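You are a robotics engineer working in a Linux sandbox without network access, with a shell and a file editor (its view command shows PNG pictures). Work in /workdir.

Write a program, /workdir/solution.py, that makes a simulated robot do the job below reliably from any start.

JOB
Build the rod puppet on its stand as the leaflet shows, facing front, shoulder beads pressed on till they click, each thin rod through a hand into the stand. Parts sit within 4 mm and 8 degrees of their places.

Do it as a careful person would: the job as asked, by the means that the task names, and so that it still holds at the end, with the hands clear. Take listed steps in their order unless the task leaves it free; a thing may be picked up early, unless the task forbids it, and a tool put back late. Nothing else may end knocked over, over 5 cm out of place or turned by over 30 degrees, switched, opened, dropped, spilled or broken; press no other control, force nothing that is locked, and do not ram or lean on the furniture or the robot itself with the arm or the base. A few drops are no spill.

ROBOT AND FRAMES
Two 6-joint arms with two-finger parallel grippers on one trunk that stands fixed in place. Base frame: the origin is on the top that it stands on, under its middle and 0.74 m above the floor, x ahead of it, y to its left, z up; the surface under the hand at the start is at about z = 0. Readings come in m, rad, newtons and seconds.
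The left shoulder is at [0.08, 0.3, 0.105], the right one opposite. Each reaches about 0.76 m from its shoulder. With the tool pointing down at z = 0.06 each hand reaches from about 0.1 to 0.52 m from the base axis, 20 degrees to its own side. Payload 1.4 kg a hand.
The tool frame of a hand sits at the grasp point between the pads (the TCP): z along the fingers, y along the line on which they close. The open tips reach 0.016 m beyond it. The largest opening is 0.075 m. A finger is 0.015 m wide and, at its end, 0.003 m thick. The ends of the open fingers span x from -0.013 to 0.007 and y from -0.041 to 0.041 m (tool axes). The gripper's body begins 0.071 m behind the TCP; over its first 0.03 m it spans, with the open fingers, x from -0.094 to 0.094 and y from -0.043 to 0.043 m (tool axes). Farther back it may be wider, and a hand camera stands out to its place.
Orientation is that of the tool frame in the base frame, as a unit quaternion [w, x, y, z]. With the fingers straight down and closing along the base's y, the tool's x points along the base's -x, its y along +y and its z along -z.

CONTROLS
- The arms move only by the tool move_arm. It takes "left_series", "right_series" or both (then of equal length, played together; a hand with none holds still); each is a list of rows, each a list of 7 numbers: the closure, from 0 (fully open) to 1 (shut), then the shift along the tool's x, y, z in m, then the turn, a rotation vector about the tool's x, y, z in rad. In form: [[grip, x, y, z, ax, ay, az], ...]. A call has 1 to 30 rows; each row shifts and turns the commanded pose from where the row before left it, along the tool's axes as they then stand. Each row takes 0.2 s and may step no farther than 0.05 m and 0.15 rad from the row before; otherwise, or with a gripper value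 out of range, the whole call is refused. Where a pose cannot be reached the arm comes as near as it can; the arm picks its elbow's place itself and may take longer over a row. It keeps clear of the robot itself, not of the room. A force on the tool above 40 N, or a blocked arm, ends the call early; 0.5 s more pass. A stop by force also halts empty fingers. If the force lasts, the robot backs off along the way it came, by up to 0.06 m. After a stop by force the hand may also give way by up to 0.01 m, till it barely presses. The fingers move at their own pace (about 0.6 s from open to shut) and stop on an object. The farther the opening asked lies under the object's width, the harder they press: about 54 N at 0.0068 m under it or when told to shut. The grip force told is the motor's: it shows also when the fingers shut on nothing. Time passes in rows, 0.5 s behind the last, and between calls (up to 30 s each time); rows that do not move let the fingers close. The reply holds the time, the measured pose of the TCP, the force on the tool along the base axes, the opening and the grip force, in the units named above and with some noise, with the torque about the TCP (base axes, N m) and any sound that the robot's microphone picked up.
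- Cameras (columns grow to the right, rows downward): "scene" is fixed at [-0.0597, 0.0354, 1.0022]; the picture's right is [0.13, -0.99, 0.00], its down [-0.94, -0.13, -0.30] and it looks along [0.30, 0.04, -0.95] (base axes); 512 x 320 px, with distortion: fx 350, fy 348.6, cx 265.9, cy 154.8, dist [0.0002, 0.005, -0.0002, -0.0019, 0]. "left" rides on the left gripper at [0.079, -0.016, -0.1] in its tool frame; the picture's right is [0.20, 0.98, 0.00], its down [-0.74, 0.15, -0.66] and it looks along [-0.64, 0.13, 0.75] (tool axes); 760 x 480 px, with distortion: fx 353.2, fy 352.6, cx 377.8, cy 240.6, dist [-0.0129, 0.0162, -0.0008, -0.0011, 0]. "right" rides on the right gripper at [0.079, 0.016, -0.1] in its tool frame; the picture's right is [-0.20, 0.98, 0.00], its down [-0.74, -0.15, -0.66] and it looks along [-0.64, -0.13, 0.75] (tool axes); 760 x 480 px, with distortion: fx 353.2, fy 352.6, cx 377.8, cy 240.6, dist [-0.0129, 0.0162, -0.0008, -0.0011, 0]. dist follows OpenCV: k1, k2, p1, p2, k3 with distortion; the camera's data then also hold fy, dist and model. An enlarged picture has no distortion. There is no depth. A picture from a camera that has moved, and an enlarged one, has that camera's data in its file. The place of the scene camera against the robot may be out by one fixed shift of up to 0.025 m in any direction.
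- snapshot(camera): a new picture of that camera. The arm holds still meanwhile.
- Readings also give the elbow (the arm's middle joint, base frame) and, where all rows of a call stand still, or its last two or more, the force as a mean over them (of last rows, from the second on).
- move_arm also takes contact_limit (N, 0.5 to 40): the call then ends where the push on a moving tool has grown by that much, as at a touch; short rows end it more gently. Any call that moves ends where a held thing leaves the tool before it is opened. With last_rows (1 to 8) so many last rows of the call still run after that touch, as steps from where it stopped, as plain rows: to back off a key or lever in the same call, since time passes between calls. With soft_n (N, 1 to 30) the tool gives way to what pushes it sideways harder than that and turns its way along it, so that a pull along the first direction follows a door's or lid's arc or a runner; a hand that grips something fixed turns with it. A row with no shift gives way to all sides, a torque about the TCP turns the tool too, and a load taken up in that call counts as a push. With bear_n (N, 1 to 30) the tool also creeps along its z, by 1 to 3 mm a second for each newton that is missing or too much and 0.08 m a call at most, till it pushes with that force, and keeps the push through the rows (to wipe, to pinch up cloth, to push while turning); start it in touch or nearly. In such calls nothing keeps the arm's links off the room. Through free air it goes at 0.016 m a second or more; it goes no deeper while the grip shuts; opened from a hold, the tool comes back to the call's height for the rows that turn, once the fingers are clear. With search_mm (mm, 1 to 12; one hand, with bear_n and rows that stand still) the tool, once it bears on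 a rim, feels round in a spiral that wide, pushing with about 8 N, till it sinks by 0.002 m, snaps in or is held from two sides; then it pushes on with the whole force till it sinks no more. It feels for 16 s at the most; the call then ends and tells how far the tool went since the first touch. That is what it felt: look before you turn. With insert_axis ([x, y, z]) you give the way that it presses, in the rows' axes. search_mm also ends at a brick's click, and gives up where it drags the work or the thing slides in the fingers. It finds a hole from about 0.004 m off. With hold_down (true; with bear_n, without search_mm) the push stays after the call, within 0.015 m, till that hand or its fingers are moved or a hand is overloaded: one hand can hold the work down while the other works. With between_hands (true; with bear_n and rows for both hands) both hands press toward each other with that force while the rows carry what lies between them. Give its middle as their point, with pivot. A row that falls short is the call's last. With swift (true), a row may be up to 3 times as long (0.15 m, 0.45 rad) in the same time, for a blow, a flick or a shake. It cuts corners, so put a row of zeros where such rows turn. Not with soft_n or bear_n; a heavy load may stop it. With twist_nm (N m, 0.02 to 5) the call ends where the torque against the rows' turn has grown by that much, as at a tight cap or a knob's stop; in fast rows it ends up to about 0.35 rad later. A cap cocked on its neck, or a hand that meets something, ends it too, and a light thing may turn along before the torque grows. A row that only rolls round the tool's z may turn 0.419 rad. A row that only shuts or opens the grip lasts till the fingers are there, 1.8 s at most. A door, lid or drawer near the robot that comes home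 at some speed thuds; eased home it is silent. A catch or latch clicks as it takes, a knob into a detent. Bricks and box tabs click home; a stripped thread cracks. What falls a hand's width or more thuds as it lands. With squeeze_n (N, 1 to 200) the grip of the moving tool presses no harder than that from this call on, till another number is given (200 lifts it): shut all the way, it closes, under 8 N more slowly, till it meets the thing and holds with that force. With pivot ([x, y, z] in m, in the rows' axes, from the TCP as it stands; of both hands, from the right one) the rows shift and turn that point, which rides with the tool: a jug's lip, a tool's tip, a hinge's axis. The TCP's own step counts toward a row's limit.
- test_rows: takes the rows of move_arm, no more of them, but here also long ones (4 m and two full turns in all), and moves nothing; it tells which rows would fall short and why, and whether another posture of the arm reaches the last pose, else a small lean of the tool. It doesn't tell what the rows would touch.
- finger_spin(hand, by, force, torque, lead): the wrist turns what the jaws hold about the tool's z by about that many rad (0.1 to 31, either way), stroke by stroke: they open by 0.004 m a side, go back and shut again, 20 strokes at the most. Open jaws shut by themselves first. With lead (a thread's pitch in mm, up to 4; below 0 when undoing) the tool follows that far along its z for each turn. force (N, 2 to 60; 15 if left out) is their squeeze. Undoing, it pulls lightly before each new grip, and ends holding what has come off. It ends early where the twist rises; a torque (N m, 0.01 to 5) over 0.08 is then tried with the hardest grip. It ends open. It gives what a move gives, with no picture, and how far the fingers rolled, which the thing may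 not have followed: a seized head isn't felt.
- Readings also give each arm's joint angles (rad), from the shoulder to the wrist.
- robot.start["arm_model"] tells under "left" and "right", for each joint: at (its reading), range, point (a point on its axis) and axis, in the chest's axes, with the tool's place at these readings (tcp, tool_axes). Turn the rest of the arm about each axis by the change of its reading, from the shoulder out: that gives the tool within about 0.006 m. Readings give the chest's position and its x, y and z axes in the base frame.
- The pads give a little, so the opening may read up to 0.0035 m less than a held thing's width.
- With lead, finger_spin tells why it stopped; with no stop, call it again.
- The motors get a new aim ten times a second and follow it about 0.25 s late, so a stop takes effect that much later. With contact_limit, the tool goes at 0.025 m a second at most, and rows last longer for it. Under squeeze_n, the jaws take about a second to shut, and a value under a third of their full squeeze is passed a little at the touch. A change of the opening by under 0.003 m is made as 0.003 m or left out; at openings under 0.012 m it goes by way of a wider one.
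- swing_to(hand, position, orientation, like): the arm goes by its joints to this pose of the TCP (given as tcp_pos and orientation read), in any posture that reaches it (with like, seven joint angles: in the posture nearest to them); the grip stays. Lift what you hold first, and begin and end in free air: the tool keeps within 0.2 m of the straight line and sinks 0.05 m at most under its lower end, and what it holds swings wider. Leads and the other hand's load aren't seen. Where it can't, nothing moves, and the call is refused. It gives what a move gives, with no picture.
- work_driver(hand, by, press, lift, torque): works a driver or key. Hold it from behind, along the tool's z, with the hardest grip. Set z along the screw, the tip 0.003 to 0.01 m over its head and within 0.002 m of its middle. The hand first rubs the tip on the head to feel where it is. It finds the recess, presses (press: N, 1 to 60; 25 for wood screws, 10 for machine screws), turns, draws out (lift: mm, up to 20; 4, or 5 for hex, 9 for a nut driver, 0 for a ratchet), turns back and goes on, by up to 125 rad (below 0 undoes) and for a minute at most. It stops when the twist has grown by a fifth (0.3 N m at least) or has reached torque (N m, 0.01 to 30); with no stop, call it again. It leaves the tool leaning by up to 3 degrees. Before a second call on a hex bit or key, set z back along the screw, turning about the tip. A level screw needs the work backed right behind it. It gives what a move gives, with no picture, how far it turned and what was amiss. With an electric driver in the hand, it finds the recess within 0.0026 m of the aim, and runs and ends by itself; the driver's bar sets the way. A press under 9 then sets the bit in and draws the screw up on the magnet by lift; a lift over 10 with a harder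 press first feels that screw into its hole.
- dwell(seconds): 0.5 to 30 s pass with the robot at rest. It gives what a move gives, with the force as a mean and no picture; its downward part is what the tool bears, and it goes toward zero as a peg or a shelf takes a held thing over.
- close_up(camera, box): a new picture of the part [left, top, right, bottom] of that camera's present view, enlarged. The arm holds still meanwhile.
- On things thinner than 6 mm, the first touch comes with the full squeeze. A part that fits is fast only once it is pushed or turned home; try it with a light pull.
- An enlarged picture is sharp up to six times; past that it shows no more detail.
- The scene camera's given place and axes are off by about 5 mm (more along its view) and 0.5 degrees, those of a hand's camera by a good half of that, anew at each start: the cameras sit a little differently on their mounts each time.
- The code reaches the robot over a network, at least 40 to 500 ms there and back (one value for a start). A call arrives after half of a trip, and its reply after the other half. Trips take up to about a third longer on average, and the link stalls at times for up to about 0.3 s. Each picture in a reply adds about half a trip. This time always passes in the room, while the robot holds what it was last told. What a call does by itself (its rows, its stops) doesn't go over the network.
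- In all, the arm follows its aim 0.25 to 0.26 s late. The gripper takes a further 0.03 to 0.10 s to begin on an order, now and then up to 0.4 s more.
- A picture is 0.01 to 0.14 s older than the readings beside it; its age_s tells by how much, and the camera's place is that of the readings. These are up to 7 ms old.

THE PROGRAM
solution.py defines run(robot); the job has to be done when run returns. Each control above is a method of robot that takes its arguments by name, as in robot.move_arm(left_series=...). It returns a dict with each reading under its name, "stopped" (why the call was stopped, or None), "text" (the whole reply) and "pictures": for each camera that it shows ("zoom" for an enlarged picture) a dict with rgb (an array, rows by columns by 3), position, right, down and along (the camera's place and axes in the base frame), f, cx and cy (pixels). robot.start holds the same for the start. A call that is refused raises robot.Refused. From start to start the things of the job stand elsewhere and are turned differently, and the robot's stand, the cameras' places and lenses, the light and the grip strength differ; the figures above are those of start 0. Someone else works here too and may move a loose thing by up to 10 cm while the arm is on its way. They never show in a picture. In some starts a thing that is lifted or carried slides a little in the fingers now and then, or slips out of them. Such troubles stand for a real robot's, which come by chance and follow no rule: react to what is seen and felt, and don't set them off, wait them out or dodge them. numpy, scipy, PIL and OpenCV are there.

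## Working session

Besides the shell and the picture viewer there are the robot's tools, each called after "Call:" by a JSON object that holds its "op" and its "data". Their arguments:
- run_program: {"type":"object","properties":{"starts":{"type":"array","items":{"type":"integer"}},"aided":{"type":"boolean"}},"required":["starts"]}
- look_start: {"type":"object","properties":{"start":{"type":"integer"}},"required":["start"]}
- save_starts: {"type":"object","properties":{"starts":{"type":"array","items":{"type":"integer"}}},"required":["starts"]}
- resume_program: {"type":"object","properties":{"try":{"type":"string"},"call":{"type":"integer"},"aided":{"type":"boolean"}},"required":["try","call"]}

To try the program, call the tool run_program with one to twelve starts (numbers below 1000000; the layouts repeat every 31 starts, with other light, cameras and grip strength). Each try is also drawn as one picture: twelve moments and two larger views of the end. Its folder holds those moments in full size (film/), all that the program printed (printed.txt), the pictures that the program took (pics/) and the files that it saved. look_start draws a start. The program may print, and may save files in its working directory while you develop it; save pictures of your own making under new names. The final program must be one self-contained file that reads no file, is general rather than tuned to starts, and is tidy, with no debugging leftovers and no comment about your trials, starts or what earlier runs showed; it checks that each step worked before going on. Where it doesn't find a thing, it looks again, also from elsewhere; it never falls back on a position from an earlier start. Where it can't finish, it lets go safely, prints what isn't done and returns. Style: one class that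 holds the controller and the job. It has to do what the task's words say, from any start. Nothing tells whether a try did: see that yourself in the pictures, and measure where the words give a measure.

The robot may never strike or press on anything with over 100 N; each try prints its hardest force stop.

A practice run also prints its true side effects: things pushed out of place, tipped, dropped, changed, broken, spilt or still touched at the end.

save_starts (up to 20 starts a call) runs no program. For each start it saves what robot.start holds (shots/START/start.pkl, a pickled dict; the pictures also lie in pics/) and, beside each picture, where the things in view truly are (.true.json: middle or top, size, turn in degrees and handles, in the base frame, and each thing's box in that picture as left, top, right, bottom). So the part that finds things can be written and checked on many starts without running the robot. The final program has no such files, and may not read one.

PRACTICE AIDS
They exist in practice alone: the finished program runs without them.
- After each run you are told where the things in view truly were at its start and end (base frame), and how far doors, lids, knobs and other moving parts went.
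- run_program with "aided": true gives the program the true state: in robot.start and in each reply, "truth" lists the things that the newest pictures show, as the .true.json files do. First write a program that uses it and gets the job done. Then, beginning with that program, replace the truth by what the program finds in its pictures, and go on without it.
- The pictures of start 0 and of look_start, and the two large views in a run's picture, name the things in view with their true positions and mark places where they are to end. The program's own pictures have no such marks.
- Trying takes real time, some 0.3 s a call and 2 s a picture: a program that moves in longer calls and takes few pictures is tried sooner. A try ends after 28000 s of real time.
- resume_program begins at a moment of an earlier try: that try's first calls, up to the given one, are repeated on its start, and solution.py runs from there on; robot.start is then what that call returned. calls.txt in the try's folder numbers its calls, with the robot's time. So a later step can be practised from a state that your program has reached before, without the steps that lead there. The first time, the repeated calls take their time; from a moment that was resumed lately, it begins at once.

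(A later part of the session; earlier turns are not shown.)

View /workdir/tmp/m.jpg

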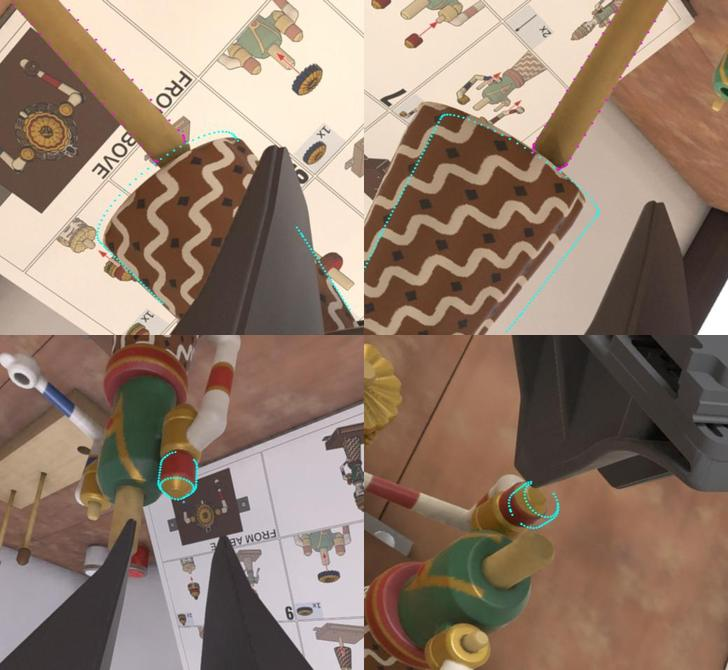

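```bash
cd /workdir; wc -l src/*.py tools/*; cat src/a_geometry.py src/b_parts.py
```

```text
    270 src/a_geometry.py
    128 src/b_parts.py
    192 src/c_fitting.py
    112 src/d_table.py
    101 src/e_finding.py
    134 src/f_arm.py
    144 src/g_planning.py
    117 src/h_choosing.py
    731 src/k_job.py
      0 tools/__pycache__
     12 tools/col.py
     10 tools/cover.py
     96 tools/dev.py
      6 tools/ds.py
     44 tools/dv.py
      9 tools/ed.py
     11 tools/errm.py
     15 tools/fits.py
      4 tools/ga.py
      3 tools/lg.sh
     58 tools/lib.py
     61 tools/loc.py
     12 tools/mont.py
     54 tools/pfit.py
     55 tools/pfit2.py
     26 tools/prep.py
     14 tools/pv.py
     33 tools/ref.py
     27 tools/replay.py
     16 tools/shades.py
     26 tools/tfind.py
     15 tools/tplan.py
     27 tools/tplan2.py
   2563 total
"""Builds the rod puppet. Lengths are in mm and angles in rad; a pose is a 4 x 4 matrix."""
import contextlib
import functools
import itertools
from types import SimpleNamespace as Record

import cv2
import numpy as np
from scipy import ndimage
from scipy.optimize import least_squares
from scipy.spatial import ConvexHull
from scipy.spatial.transform import Rotation

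UP = np.array([0.0, 0.0, 1.0])


# ---------------------------------------------------------------- poses and cameras

def pose(turn=None, place=(0, 0, 0)):
    result = np.eye(4)
    if turn is not None:
        result[:3, :3] = turn
    result[:3, 3] = place
    return result


def rotation(vector):
    return Rotation.from_rotvec(vector).as_matrix()


def shift(place):
    return pose(None, place)


def upright(x, y, yaw, z=0.0):
    return pose(rotation(UP * yaw), (x, y, z))


def yaw_of(frame):
    return np.arctan2(frame[1, 0], frame[0, 0])


def invert(frame):
    return np.linalg.inv(frame)


def apply(frame, points):
    return np.asarray(points, float) @ frame[:3, :3].T + frame[:3, 3]


def to_step(frame):
    """A pose as its shift and its rotation vector."""
    return np.r_[frame[:3, 3], Rotation.from_matrix(frame[:3, :3]).as_rotvec()]


def from_step(step):
    return pose(rotation(step[3:]), step[:3])


def length(vectors):
    return np.linalg.norm(vectors, axis=-1)


def unit(vectors):
    vectors = np.asarray(vectors, float)
    return vectors / np.maximum(length(vectors), 1e-12)[..., None]


def swing(start, end):
    """The least rotation that takes one direction to another."""
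    axis = np.cross(unit(start), unit(end))
    return rotation(unit(axis) * np.arctan2(length(axis), unit(start) @ unit(end)))


def project(view, points):
    local = (np.asarray(points, float) - view.pose[:3, 3]) @ view.pose[:3, :3]
    return view.f * local[..., :2] / np.maximum(local[..., 2:], 1.0) + view.centre


def sight_lines(view, pixels):
    flat = (np.asarray(pixels, float) - view.centre) / view.f
    return unit(np.concatenate([flat, np.ones_like(flat[..., :1])], -1)) @ view.pose[:3, :3].T


def on_level(view, pixels, height=0.0):
    """Where the pixels' lines of sight meet a level plane."""
    lines = sight_lines(view, pixels)
    return view.pose[:3, 3] + lines * (height - view.pose[2, 3]) / np.minimum(lines[..., 2:], -1e-3)


def inside(view, pixels, border=2):
    return np.all((pixels >= border) & (pixels <= np.array(view.size) - 1 - border), -1)


def sample(image, pixels):
    return cv2.remap(image, np.ascontiguousarray(pixels, np.float32), None, cv2.INTER_LINEAR,
                     borderMode=cv2.BORDER_REPLICATE)


def pinhole(picture):
    """A picture of the robot's as a view without distortion."""
    rgb, f = picture["rgb"], picture["f"]
    centre = np.array([picture["cx"], picture["cy"]])
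    if "dist" in picture:
        lens = np.array([[f, 0, centre[0]], [0, picture["fy"], centre[1]], [0, 0, 1]])
        ideal = np.array([[f, 0, centre[0]], [0, f, centre[1]], [0, 0, 1]])
        warp = cv2.initUndistortRectifyMap(lens, np.array(picture["dist"], float), None, ideal,
                                           rgb.shape[1::-1], cv2.CV_32FC1)
        rgb = cv2.remap(rgb, *warp, cv2.INTER_CUBIC, borderMode=cv2.BORDER_REPLICATE)
    axes = Rotation.from_matrix(np.c_[picture["right"], picture["down"], picture["along"]]).as_matrix()
    return Record(rgb=cv2.GaussianBlur(rgb, (0, 0), 0.6), f=f, centre=centre, size=rgb.shape[1::-1],
                  pose=pose(axes, 1000 * np.asarray(picture["position"])))


# ---------------------------------------------------------------- shapes

TABLE, WOOD, GOLD, RED, GREEN, BLUE, WHITE, BLACK, BROWN, BATIK, GREY, BORE = range(12)
NOTHING = -1


def lathe(profile, at=(0, 0, 0), axis=UP):
    """A turned surface as cones. Profile rows: radius, height, colour up to the next row."""
    axis, cones = unit(axis), []
    for (r0, h0, colour), (r1, h1, *_) in zip(profile, profile[1:]):
        if h1 < h0:
            r0, h0, r1, h1 = r1, h1, r0, h0
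        cones.append([*(np.array(at) + h0 * axis), *axis, max(h1 - h0, 1e-4), r0, r1, colour])
    return cones


def limb(start, end, r0, r1, bands):
    """A tapering stick. Bands: how far along it each colour begins."""
    axis = np.subtract(end, start)
    rows = [(r0 + far / length(axis) * (r1 - r0), far, colour) for far, colour in [*bands, (length(axis), None)]]
    return lathe(rows, start, axis)


def ball(at, radius, colour):
    angles = np.linspace(0, np.pi, 7)
    return lathe([(radius * np.sin(a), -radius * np.cos(a), colour) for a in angles], at)


def block(corners, colour):
    """A convex solid, with its faces' planes and its edges."""
    corners = np.array(corners, float)
    hull = ConvexHull(corners)
    edges = [np.intersect1d(hull.simplices[i], hull.simplices[j])
             for i, neighbours in enumerate(hull.neighbors) for j in neighbours
             if j > i and hull.equations[i, :3] @ hull.equations[j, :3] < 0.999]
    return Record(corners=corners, planes=np.unique(hull.equations.round(5), axis=0),
                  edges=corners[np.array(edges)], colour=colour)


def box(xs, ys, zs, colour):
    return block(list(itertools.product(xs, ys, zs)), colour)


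def shape(cones=(), blocks=()):
    cones = np.array(cones, float).reshape(-1, 10)
    base, axis, height, r0, r1 = cones[:, :3], cones[:, 3:6], cones[:, 6], cones[:, 7], cones[:, 8]
    rims = np.unique(np.r_[np.c_[base, axis, r0], np.c_[base + axis * height[:, None], axis, r1]].round(3), axis=0)
    points = np.concatenate([rims[:, :3], *(b.corners for b in blocks)])
    radii = np.r_[rims[:, 6], np.zeros(len(points) - len(rims))]
    middle = (points.min(0) + points.max(0)) / 2
    return Record(base=base, axis=axis, height=height, r0=r0, slope=(r1 - r0) / height,
                  colour=cones[:, 9].astype(int), rims=rims[rims[:, 6] > 0.5], blocks=list(blocks),
                  middle=middle, radius=(length(points - middle) + radii).max())


def hit_shape(form, eye, lines):
    """Depth and colour at which lines from one eye first meet a shape, all in its own frame."""
    depth, colour = np.full(len(lines), np.inf), np.full(len(lines), NOTHING)
    if len(form.base):
        offset = eye - form.base
        level, climb = (offset * form.axis).sum(1), lines @ form.axis.T
        radius = form.r0 + form.slope * level
        a = 1 - climb ** 2 * (1 + form.slope ** 2)
        b = lines @ offset.T - climb * (level + form.slope * radius)
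        c = (offset ** 2).sum(1) - level ** 2 - radius ** 2
        with np.errstate(invalid="ignore", divide="ignore"):
            root = np.sqrt(b * b - a * c)
            depths = np.stack([(-b - root) / a, (-b + root) / a])
            along = level + depths * climb
            depths = np.where((depths > 0) & (along >= 0) & (along <= form.height), depths, np.inf).min(0)
        depth = depths.min(1)
        colour = np.where(np.isfinite(depth), form.colour[depths.argmin(1)], NOTHING)
    for solid in form.blocks:
        rate = lines @ solid.planes[:, :3].T + 1e-12
        crossing = -(solid.planes[:, :3] @ eye + solid.planes[:, 3]) / rate
        enter, leave = np.where(rate < 0, crossing, -np.inf).max(1), np.where(rate > 0, crossing, np.inf).min(1)
        hit = (enter > 0) & (enter < leave) & (enter < depth)
        depth[hit], colour[hit] = enter[hit], solid.colour
    return depth, colour


def hit_things(things, eye, lines):
    """Depth, colour and index of the thing that each line from the eye meets first."""
    depth = np.full(len(lines), np.inf)
    colour, index = np.full(len(lines), NOTHING), np.full(len(lines), -1)
    for k, thing in enumerate(things):
        towards = apply(thing.pose, thing.shape.middle) - eye
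        near = np.flatnonzero(towards @ towards - np.maximum(lines @ towards, 0) ** 2 < thing.shape.radius ** 2)
        if len(near):
            found, paint = hit_shape(thing.shape, apply(invert(thing.pose), eye), lines[near] @ thing.pose[:3, :3])
            first = found < depth[near]
            depth[near[first]], colour[near[first]], index[near[first]] = found[first], paint[first], k
    return depth, colour, index


def gap_to_shape(form, points):
    """Distance from points in a shape's frame to the shape, its cones taken as solid."""
    gap = np.full(len(points), np.inf)
    if len(form.base):
        level = points @ form.axis.T - (form.base * form.axis).sum(1)
        square = (points ** 2).sum(1)[:, None] - 2 * points @ form.base.T + (form.base ** 2).sum(1)
        radial = np.sqrt(np.maximum(square - level ** 2, 0))
        within = np.clip(level, 0, form.height)
        capped = np.hypot(np.maximum(radial - form.r0 - form.slope * within, 0), level - within)
        foot = np.clip((level + form.slope * (radial - form.r0)) / (1 + form.slope ** 2), 0, form.height)
        gap = np.minimum(capped, np.hypot(radial - form.r0 - form.slope * foot, level - foot)).min(1)
    for solid in form.blocks:
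        gap = np.minimum(gap, (points @ solid.planes[:, :3].T + solid.planes[:, 3]).max(1))
    return gap


def line_points(form, eye, spacing):
    """Points and tangents along the rims, edges and side outlines of a shape, in its own frame."""
    points, tangents = [], []
    for rim in form.rims:
        across = swing(UP, rim[3:6])[:, :2].T
        angles = np.linspace(0, 2 * np.pi, int(np.clip(2 * np.pi * rim[6] / spacing, 12, 72)), endpoint=False)
        points.append(rim[:3] + rim[6] * np.c_[np.cos(angles), np.sin(angles)] @ across)
        tangents.append(np.c_[-np.sin(angles), np.cos(angles)] @ across)
    straight = [edge for solid in form.blocks for edge in solid.edges]
    creases = len(straight)
    for base, axis, height, r0, slope in zip(form.base, form.axis, form.height, form.r0, form.slope):
        level = (eye - base) @ axis
        out = eye - base - level * axis
        cosine = (r0 + slope * level) / max(length(out), 1e-6)
        if abs(cosine) < 1 and height > 0.3 * spacing:
            ahead, aside = unit(out), np.cross(axis, unit(out))
            for sine in np.sqrt(1 - cosine ** 2) * np.array([-1, 1]):
                spoke = cosine * ahead + sine * aside
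                straight.append((base + r0 * spoke, base + height * axis + (r0 + slope * height) * spoke))
    sharp = [np.zeros(len(p), bool) for p in points]
    for k, (start, end) in enumerate(straight):
        count = int(np.clip(round(length(end - start) / spacing), 1, 40))
        points.append(start + np.outer((np.arange(count) + 0.5) / count, end - start))
        tangents.append(np.tile(unit(end - start), (count, 1)))
        sharp.append(np.full(count, k < creases))
    return np.concatenate(points), np.concatenate(tangents), np.concatenate(sharp)


def visible_edges(thing, view, others):
    """The edges of a thing that a view should show: points, normals and the colours on their two sides."""
    eye = view.pose[:3, 3]
    spacing = max(1.2, 2.5 * length(apply(thing.pose, thing.shape.middle) - eye) / view.f)
    points, tangents, sharp = line_points(thing.shape, apply(invert(thing.pose), eye), spacing)
    points, tangents = apply(thing.pose, points), tangents @ thing.pose[:3, :3].T
    shown = inside(view, project(view, points), 4)
    points, tangents, sharp = points[shown], tangents[shown], sharp[shown]
    normals = unit(np.cross(points - eye, tangents))
    lines = unit(np.r_[points - 0.03 * normals, points + 0.03 * normals] - eye)
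    depth, colour, index = (a.reshape(2, -1) for a in hit_things([thing, *others], eye, lines))
    behind = np.minimum(depth - length(points - eye), 1e3)
    own = ((index == 0) & (behind < 3)).any(0)
    open_to_view = (behind > np.where(index == 0, -3, -0.3)).all(0)
    marked = (colour[0] != colour[1]) | (np.abs(behind[0] - behind[1]) > 6) | (sharp & (np.abs(behind) < 0.3).all(0))
    keep = own & open_to_view & marked
    return Record(points=points[keep], normals=normals[keep], colours=colour[:, keep])
# ---------------------------------------------------------------- the things of the job

# Each colour's shades: redness, blueness and brightness (see tones), then their deviations.
SHADES = {
    TABLE: [(0.01, 0.00, -0.07, 0.05, 0.05, 0.24)],
    WOOD: [(-0.16, -0.03, 0.53, 0.04, 0.04, 0.20), (-0.19, -0.12, 0.54, 0.05, 0.15, 0.20),
           (-0.09, -0.16, -0.02, 0.05, 0.10, 0.25), (-0.08, -0.32, -0.1, 0.05, 0.08, 0.25)],
    GOLD: [(0.08, -0.74, -0.19, 0.05, 0.08, 0.22), (-0.02, -0.59, 0.03, 0.05, 0.09, 0.19),
           (-0.10, -0.51, 0.34, 0.04, 0.07, 0.20), (-0.16, -0.33, 0.65, 0.06, 0.11, 0.24)],
    RED: [(0.66, -0.09, -0.99, 0.10, 0.12, 0.28), (0.50, 0.10, -0.57, 0.11, 0.10, 0.22),
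          (0.30, 0.25, 0.01, 0.11, 0.05, 0.22)],
    GREEN: [(-0.49, -0.21, -0.80, 0.11, 0.07, 0.19), (-0.71, -0.05, -0.05, 0.09, 0.09, 0.30)],
    BLUE: [(-0.23, 0.42, -0.74, 0.09, 0.11, 0.29), (-0.47, 0.58, -0.37, 0.07, 0.06, 0.38)],
    WHITE: [(-0.20, 0.08, 0.18, 0.05, 0.05, 0.28), (-0.26, 0.16, 0.69, 0.04, 0.05, 0.22)],
    BLACK: [(-0.09, 0.11, -1.08, 0.10, 0.09, 0.28)],
    BROWN: [(0.06, -0.08, -0.63, 0.04, 0.05, 0.24), (-0.03, 0.03, -0.27, 0.05, 0.06, 0.19),
            (0.12, -0.15, -1.15, 0.07, 0.10, 0.25)],
    BATIK: [(0.15, -0.22, -0.93, 0.04, 0.07, 0.18), (0.05, -0.08, -0.75, 0.06, 0.07, 0.18),
            (-0.21, 0.12, 0.12, 0.05, 0.05, 0.21), (-0.08, 0.02, -0.27, 0.04, 0.05, 0.18)],
    GREY: [(-0.29, 0.25, -0.15, 0.06, 0.08, 0.40), (-0.15, 0.10, -0.7, 0.07, 0.09, 0.30)],
    BORE: [(-0.12, 0.06, -1.20, 0.11, 0.30, 0.48), (-0.86, -0.18, -0.95, 0.06, 0.08, 0.35),
           (0.12, -0.05, -1.6, 0.08, 0.12, 0.30)],
}

# Each thing's origin is at the foot of its axis; z is up and x is its front.
STAND_TOP = 26
SOCKET_FLOOR = 6
HAND_HOLES = {"red arm": (46, -41, STAND_TOP), "blue arm": (46, 41, STAND_TOP)}
ROD_HOLES = {"main rod": (-5, -75, SOCKET_FLOOR), "first thin rod": (-5, 0, SOCKET_FLOOR),
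             "second thin rod": (-5, 70, SOCKET_FLOOR)}
POSTS = {arm: (-12, 40 * side, 72) for arm, side in (("red arm", -1), ("blue arm", 1))}
SHOULDERS = {arm: (0, 29 * side, 32) for arm, side in (("red arm", -1), ("blue arm", 1))}
HAND_RING = np.array([45.6, 10.1, -36.4])


def disc(radius, at, colour):
    return lathe([(radius, 0.02, colour), (0, 0.02)], at)


def puppet_arm(side, cuff):
    shoulder, elbow, hand = (0, 14.0 * side, 2.9), (-2.5, 17.1 * side, -36.0), HAND_RING * [1, side, 1] - 9.5 * UP
    return shape(lathe([(3.3, 0, GOLD), (7.7, 0, GOLD), (7.8, 11.6, GOLD), (6.8, 13.2, GOLD), (3.3, 13.2, BORE), (3.3, 0)])
                 + limb((0, 7 * side, 8.3), shoulder, 4.2, 5.7, [(0, WHITE)]) + ball(shoulder, 5.8, WHITE)
                 + limb(shoulder, elbow, 5.2, 4.0, [(0, WHITE), (13.9, cuff), (23.7, WHITE)]) + ball(elbow, 4.6, WHITE)
                 + limb(elbow, (40, 10.9 * side, -41.9), 4.4, 3.0, [(0, WHITE), (21.0, cuff), (37.5, WHITE)])
                 + lathe([(3.6, 0, WHITE), (5.9, 0, WHITE), (6.8, 1.6, WHITE), (6.8, 7.5, WHITE), (5.5, 9.8, WHITE),
                          (3.6, 9.4, WHITE), (3.6, 0)], hand)
                 + ball((52.8, 10.0 * side, -41.4), 4.3, WHITE))


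SHAPES = {
    "stand": shape(
        disc(6.3, (0, 0, STAND_TOP), BORE) + [c for at in HAND_HOLES.values() for c in disc(2.8, at, BORE)],
        [box((-45, 68), (-70, 70), (0, STAND_TOP), BROWN),
         box((-11.5, 11.5), (70, 92), (0, 3), GREY), box((-11.5, 11.5), (-92, -70), (0, 3), GREY)]),
    "leaflet": shape([], [block([(x, y, z) for x, z in ((0, 0), (-186, 266), (-194, 266), (-194, 0)) for y in (-210, 210)], NOTHING)]),
    "rod holder": shape([], [box((-35, 35), (-110, 110), (0, 26), WOOD)]),
    "arm holder": shape(
        [c for x, y, z in POSTS.values() for c in lathe([(7.5, 15, WOOD), (7.5, z, WOOD), (2.4, z, WOOD), (2.4, 84, WOOD), (0, 84)], (x, y, 0))],
        [box((-30, 30), (-85, 85), (0, 15.1), WOOD)]),
    "main rod": shape(lathe([(0, 0, WOOD), (4.5, 0, WOOD), (6, 2.7, WOOD), (6, 187.3, WOOD), (4.5, 190, WOOD), (0, 190)])),
    "thin rod": shape(lathe([(0, 0, WOOD), (1.5, 0, WOOD), (2.5, 2, WOOD), (2.5, 110, BROWN), (6.0, 112.5, BROWN), (6.0, 124.2, BROWN),
                             (3.1, 128, BROWN), (0, 128)])),
    "skirt": shape(lathe([(6.3, 0, WOOD), (27.0, 0, BATIK), (22.9, 39, BATIK), (17.6, 78, WOOD), (6.3, 78, BORE), (6.3, 0)])),
    "sash": shape(lathe([(7.4, 0, RED), (16.9, 0, RED), (18.4, 1.0, RED), (20.1, 7, RED), (19.1, 12.4, RED),
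                         (17.8, 14, RED), (6.9, 14, RED), (7.7, 0)])),
    "torso": shape(
        lathe([(6.3, 0, GREEN), (11, 0, GREEN), (11, 50, GREEN), (6.3, 50, BORE), (6.3, 0)])
        + [c for side in (-1, 1) for c in
           lathe([(12.0, 0, GREEN), (11.9, 9.8, GREEN), (14.4, 30.1, GREEN), (14.3, 42.8, GREEN), (10.5, 49.9, GREEN)], (0, 3.8 * side, 0))
           + disc(4, (0, 10.4 * side, 49.8), GREEN) + [c for x in (-1, 1) for c in disc(3.6, (5 * x, 8.7 * side, 49.8), GREEN)]
           + limb((0, 16 * side, 26.9), (0, 26 * side, 27.1), 5.0, 5.5, [(0, GREEN)])]
        + [c for at in SHOULDERS.values() for c in
           lathe([(0, -11.0, GOLD), (4.6, -9.3, GOLD), (7.8, -4.0, GOLD), (7.7, 0, GOLD), (3.0, 0, WOOD), (3.0, 19.7, WOOD), (2.0, 21.2, WOOD), (0, 21.5)], at)]),
    "red arm": puppet_arm(-1, RED),
    "blue arm": puppet_arm(1, BLUE),
    "bead": shape(lathe([(0, 0, RED), (5.5, 0, RED), (7.0, 2.1, RED), (7.2, 10.7, RED), (6.4, 11.9, GOLD), (3.2, 15, GOLD), (0, 15)])),
    "collar": shape(lathe([(6.3, 0, BLUE), (17.2, 0, BLUE), (17.0, 9.0, GOLD), (9.3, 12, GOLD), (6.3, 12, BORE), (6.3, 0)])),
    "head": shape(
        lathe([(0, 0, WHITE), (11.9, 0, WHITE), (10.7, 14.0, WHITE), (11, 20)])
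        + lathe([(9.2, 14, WHITE), (14.3, 20, WHITE), (16.5, 28, WHITE), (17.0, 38, WHITE), (15.2, 51)], (3.3, 0, 0))
        + [c for side in (-1, 1) for c in
           lathe([(16.4, 47.7, GOLD), (19.4, 54, GOLD), (19.1, 58.9, GOLD), (0, 60.0)], (2.4 * side, 0, 0))]
        + lathe([(5.0, 59, WOOD), (5.0, 69.2, WOOD), (3.7, 72, WOOD), (0, 72)])
        + lathe([(7.1, 17, BLACK), (14.0, 24, BLACK), (17.7, 34, BLACK), (16.9, 44, BLACK), (15.7, 51)], (-7.6, 0, 0))
        + limb((17.8, 0, 42), (26.2, 0, 31.4), 1.9, 2.5, [(0, WHITE)]) + ball((26.6, 0, 31.0), 2.6, WHITE)
        + limb((-23.0, 0, 32.0), (-30.2, 0, 44.5), 6.5, 4.8, [(0, BLACK)]) + ball((-30.2, 0, 44.7), 4.7, BLACK)
        + limb((-29.6, 0, 44.6), (-24.8, 0, 53.4), 4.5, 2.6, [(0, BLACK)])
        + [c for side in (-1, 1) for c in
           lathe([(0, 25.3, GOLD), (5.7, 31, GOLD), (6.9, 38, GOLD), (6.0, 45, GOLD), (0, 49.0)], (-3.3, 15.2 * side, 0))]),
    "crown": shape(lathe([(0, 0, GOLD), (18.1, 0, GOLD), (18.6, 12.2, GOLD), (15.5, 16.0, RED),
                          (16.2, 22.1, RED), (14.6, 24.5, GOLD), (8.9, 32.1, GOLD), (4.1, 36.0, GOLD), (5.7, 38.0, GOLD), (2.0, 42, GOLD), (0, 42)])),
}
ROUND = {"main rod", "thin rod", "skirt", "sash", "bead", "collar", "crown"}

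# The walls, and the back of the table with its tins, as seen from the stand, which is screwed to the table.
SURROUNDINGS = [box((-500, -395), (-1500, 700), (0, 1500), NOTHING), box((-500, 1000), (595, 700), (0, 1500), NOTHING),
                box((-400, -240), (260, 600), (0, 56), NOTHING)]
LEAFLET_FOOT = (-187, -3, 0)
WORK_LOW, WORK_HIGH = np.array([-320, -580]), np.array([400, 580])


def seated(kind, parent, seat, depth):
    return Record(kind=kind, parent=parent, seat=np.array(seat, float), depth=depth)


# The parts in the leaflet's order: what each goes on, where it sits on that, and how deep it slides to get there.
STEPS = {
    "main rod": seated("main rod", "stand", (0, 0, SOCKET_FLOOR), 20),
    "skirt": seated("skirt", "main rod", (0, 0, 20), 170),
    "sash": seated("sash", "main rod", (0, 0, 98), 92),
    "torso": seated("torso", "main rod", (0, 0, 112), 78),
    "red arm": seated("red arm", "torso", SHOULDERS["red arm"], 21.5),
    "blue arm": seated("blue arm", "torso", SHOULDERS["blue arm"], 21.5),
    "first bead": seated("bead", "torso", SHOULDERS["red arm"] + 13.5 * UP, 8),
    "second bead": seated("bead", "torso", SHOULDERS["blue arm"] + 13.5 * UP, 8),
    "collar": seated("collar", "main rod", (0, 0, 162), 28),
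    "head": seated("head", "main rod", (0, 0, 174), 16),
    "crown": seated("crown", "head", (0, 0, 60), 12),
    "first thin rod": seated("thin rod", "stand", HAND_HOLES["red arm"] - 20 * UP, 20),
    "second thin rod": seated("thin rod", "stand", HAND_HOLES["blue arm"] - 20 * UP, 20),
}
THREADED_ARMS = {"first thin rod": "red arm", "second thin rod": "blue arm"}
HOLDERS = {"rod holder": ROD_HOLES, "arm holder": POSTS}


def thing_at(kind, frame, doubt=None):
    return Record(kind=kind, shape=SHAPES[kind], pose=frame, doubt=doubt, support=0.0, shown=0)wc: tools/__pycache__: Is a directory
```

```bash
cd /workdir; cat src/c_fitting.py
```

```text
# ---------------------------------------------------------------- fitting things to pictures

TONE_LOW, TONE_STEP, TONE_COUNT = np.array([-1.6, -1.2, -2.4]), np.array([0.05, 0.04, 0.1]), np.array([60, 60, 40])
TABLE_LEVELS = np.array([128, 65, 88])


def tones(view, pixels):
    """Redness, blueness and brightness at the pixels, as logarithms relative to the table's colour."""
    levels = np.log(sample(view.rgb, pixels) + np.float32(8)) - view.balance
    levels[..., [0, 2]] -= levels[..., [1]]
    return levels[..., [0, 2, 1]]


def likeness_table(lights):
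    """For every colour, how well each tone suits it, from 0 to 1. The last row, for NOTHING, is all ones.

    Lights: the shares of the full light in which the colours may be seen."""
    cells = TONE_LOW + (np.indices(TONE_COUNT).reshape(3, -1).T + 0.5) * TONE_STEP
    table = np.zeros((len(SHADES) + 1, len(cells)), np.float32)
    for (colour, shades), light in itertools.product(SHADES.items(), lights):
        for shade in np.array(shades):
            levels = np.exp(shade[2] + np.array([shade[0], shade[1], 0])) * TABLE_LEVELS
            middle = np.log(((levels - 8) * light + 8) / TABLE_LEVELS)
            middle[:2] -= middle[2]
            squares = (((cells - middle) / (shade[3:] + 0.03 * (1 - light))) ** 2).sum(1)
            table[colour] = np.maximum(table[colour], light ** 0.25 * np.exp(-0.25 * np.maximum(squares - 4, 0)))
    table[NOTHING] = 1
    return table


LIKENESS, LIKENESS_IN_SHADOW = likeness_table([1]), likeness_table([1, 0.55, 0.3])


def tone_cells(tone):
    cell = np.clip((tone - TONE_LOW) / TONE_STEP, 0, TONE_COUNT - 1).astype(int)
    return (cell[..., 0] * TONE_COUNT[1] + cell[..., 1]) * TONE_COUNT[2] + cell[..., 2]


def edge_scores(view, edges, pixels, reach):
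    """From 0 to 1, how much the picture looks like these edges when they are laid at these pixels."""
    sides = [tones(view, pixels + sign * edges.across * reach) for sign in (-1, 1)]
    cells = [tone_cells(side) for side in sides]
    contrast = (sides[0] - sides[1]) ** 2 @ np.array([2.0, 2.0, 1.0])
    score = contrast / (contrast + 0.012)
    for k in (0, 1):
        known = 0.1 + 0.9 * LIKENESS_IN_SHADOW[edges.colours[k], cells[k]]
        score *= np.where(edges.colours[k] == NOTHING, 1 - 0.5 * LIKENESS[edges.colours[1 - k], cells[k]], known)
    return score


def expected_edges(thing, view, things, most):
    """A thing's visible edges with their pixels and with how these move as the thing moves."""
    edges = visible_edges(thing, view, [t for t in [*things, *view.robot] if t is not thing])
    if len(edges.points) < 6:
        return None
    chosen = np.unique(np.linspace(0, len(edges.points) - 1, most).astype(int))
    points, normals = edges.points[chosen], edges.normals[chosen]
    axes = thing.pose[:3, :3].T
    moves = np.concatenate([np.broadcast_to(axes[:, None], (3, *points.shape)),
                            np.cross(axes[:, None], points - thing.pose[:3, 3])])
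    pixels = project(view, points)
    along = unit(project(view, points + 0.01 * unit(np.cross(normals, points - view.pose[:3, 3]))) - pixels)
    across = along[:, ::-1] * [1, -1]
    scale = ((project(view, points + 0.01 * normals) - pixels) * across).sum(1) / 0.01
    return Record(points=points, normals=normals, colours=edges.colours[:, chosen], pixels=pixels, moves=moves,
                  across=across * np.sign(scale)[:, None], scale=np.abs(scale),
                  flow=(project(view, points + 1e-4 * moves) - pixels) / 1e-4)


def search(thing, views, things, rounds=4, tries=250):
    """Moves a thing, within its doubt, to where its edges suit the views best. Gives the score there."""
    shown = [(view, edges) for view in views if (edges := expected_edges(thing, view, things, 70))]
    if not shown:
        return 0.0
    chance = np.random.default_rng(0)
    root = np.linalg.cholesky(thing.doubt)
    best, spread, score = np.zeros(6), 1.3 * np.eye(6), 0.0
    for _ in range(rounds):
        guesses = best + chance.normal(size=(tries, 6)) @ spread.T * np.linspace(0, 1.2, tries)[:, None] ** 0.5
        scores = -0.002 * (guesses ** 2).sum(1)
        for view, edges in shown:
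            blur = np.sqrt(np.mean(np.tensordot((root @ spread).T, edges.flow, 1) ** 2) * 6)
            reach = np.maximum(np.clip(0.5 * blur, 0.5 * edges.scale, thing.shape.radius / 14 * edges.scale), 1.8)
            pixels = edges.pixels + np.tensordot(guesses @ root.T, edges.flow, 1)
            scores += edge_scores(view, edges, pixels, reach[:, None]).sum(1) / sum(len(e.points) for _, e in shown)
        elite = guesses[np.argsort(-scores)[:tries // 14]]
        best, score = elite[0], scores.max()
        spread = np.linalg.cholesky(0.35 * np.cov(elite.T) + 0.05 * spread @ spread.T)
    thing.pose = thing.pose @ from_step(root @ best)
    return score


def measure_edges(view, edges, reach):
    """How far each edge truly lies from where it is expected (mm), and how clear it is."""
    span = np.maximum(reach * edges.scale, 1.5)
    offsets = np.linspace(-1.3, 1.3, 23)[:, None] * span
    pixels = edges.pixels + offsets[..., None] * edges.across
    stride = np.maximum(0.12 * span, 1)[:, None] * edges.across
    slope = length(sum(sample(view.rgb, pixels + aside + stride).astype(float) - sample(view.rgb, pixels + aside - stride)
                       for aside in np.multiply.outer([-1.5, 0, 1.5], edges.across[:, ::-1] * [1, -1])))
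    before, here, after = slope[:-2], slope[1:-1], slope[2:]
    clear = edge_scores(view, edges, pixels[1:-1], np.maximum(0.6 * edges.scale, 2)[:, None])
    clear *= (here >= before) & (here > after)
    peak = np.argmax(clear * np.sqrt(here) * np.exp(-0.5 * (offsets[1:-1] / span) ** 2), 0), np.arange(len(span))
    between = (after[peak] - before[peak]) / np.maximum(2 * (2 * here[peak] - before[peak] - after[peak]), 1e-6)
    found = offsets[1:-1][peak] + np.clip(between, -0.5, 0.5) * (offsets[1] - offsets[0])
    faint = np.clip(0.14 * length(sample(view.rgb, edges.pixels[None])[0].astype(float)), 9, 20)
    return found / edges.scale, clear[peak] * np.minimum(here[peak] / faint, 1)


def refine(movers, views, things, priors):
    """Fits several things to the edges in several views at once, allowing for a small error of each view.

    Sets each thing's pose, doubt and support (how much of its outline the pictures bear out)."""
    count = 6 * len(movers)
    size = count + len(views) * (3 + len(movers))
    errors = np.zeros(size - count)
    for reach in (1.8, 1.0, 0.6):
        rows, gaps, weights, noises, tally = [], [], [], [], np.zeros((len(movers), 2))
        for (v, view), (m, thing) in itertools.product(enumerate(views), enumerate(movers)):
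            edges = expected_edges(thing, view, things, 260)
            if not edges:
                continue
            row, first = np.zeros((len(edges.points), size)), count + v * (3 + len(movers))
            row[:, 6 * m:6 * m + 6] = (edges.moves * edges.normals).sum(2).T
            row[:, first:first + 3] = edges.normals * view.error
            outward = ((edges.points - edges.points.mean(0)) * edges.normals).sum(1)
            noise = np.hypot(0.15, 0.25 / edges.scale)
            row[:, first + 3 + m] = 0.6 * noise * outward / (np.abs(outward).mean() + 0.1)
            known = row[:, count:] @ errors
            edges.pixels = edges.pixels + (known * edges.scale)[:, None] * edges.across
            gap, clear = measure_edges(view, edges, reach)
            tally[m] += clear.sum(), len(clear)
            rows.append(row), gaps.append(gap + known), noises.append(noise)
            weights.append(clear ** 2 * min(1, 50 / len(clear)) / noise ** 2)
        for thing, (borne, expected) in zip(movers, tally):
            thing.support, thing.shown = borne / max(expected, 12), int(expected)
        if not rows:
            return
        rows, gaps, weights, noises = map(np.concatenate, (rows, gaps, weights, noises))
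        belief, start, step = np.eye(size), np.zeros(size), np.r_[np.zeros(count), errors]
        for m, (thing, (prior, doubt)) in enumerate(zip(movers, priors)):
            belief[6 * m:6 * m + 6, 6 * m:6 * m + 6] = np.linalg.inv(doubt)
            start[6 * m:6 * m + 6] = to_step(invert(thing.pose) @ prior)
        for width in np.geomspace(4 * reach, 1.3, 6):
            weighted = rows.T * weights / (1 + ((gaps - rows @ step) / (width * noises)) ** 2 / 2) ** 2
            doubt = np.linalg.inv(belief + weighted @ rows)
            step = doubt @ (belief @ start + weighted @ gaps)
        errors = step[count:]
        for m, thing in enumerate(movers):
            thing.pose = thing.pose @ from_step(step[6 * m:6 * m + 6])
            thing.doubt = doubt[6 * m:6 * m + 6, 6 * m:6 * m + 6]


def fit(movers, views, things):
    priors = [(thing.pose, thing.doubt) for thing in movers]
    for thing in movers:
        search(thing, views, things)
    refine(movers, views, things, priors)


def align(view, thing, things):
    """Shifts a view sideways until a thing of known pose suits it."""
    doubt = doubt_of((1.6 * view.error, 1.6 * view.error, 0.1), 0.01, pose(thing.pose[:3, :3].T @ view.pose[:3, :3]))
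    seen = thing_at(thing.kind, thing.pose, doubt)
    if search(seen, [view], [other for other in things if other is not thing]) > 0.25:
        view.pose = shift(thing.pose[:3, 3] - seen.pose[:3, 3]) @ view.pose


def colour_match(thing, views, things):
    """From 0 to 1, how well the views show a thing's colours where it should be."""
    points = apply(thing.pose, line_points(thing.shape, np.array([500.0, 0, 0]), 5)[0])
    points = points[::len(points) // 150 + 1]
    points = points + 2 * unit(middle_of(thing) - points)
    matches = [np.zeros(3)]
    for view in views:
        pixels, eye = project(view, points), view.pose[:3, 3]
        _, colours, index = hit_things([thing, *things, *view.robot], eye, unit(points - eye))
        match = LIKENESS_IN_SHADOW[colours, tone_cells(tones(view, pixels[None]))[0]]
        matches.append(match[(index == 0) & inside(view, pixels)])
    return np.concatenate(matches).mean()


def middle_of(thing):
    return apply(thing.pose, thing.shape.middle)


def doubt_of(shifts, turns, about=np.eye(4)):
    """Covariance of a thing's pose from deviations in mm and degrees along the axes of a frame fixed to it."""
    turn, lever = about[:3, :3], np.cross(np.eye(3), about[:3, 3])
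    carry = np.block([[turn, lever @ turn], [np.zeros((3, 3)), turn]])
    return carry @ np.diag(np.r_[np.broadcast_to(shifts, 3), np.radians(np.broadcast_to(turns, 3))] ** 2) @ carry.T
```

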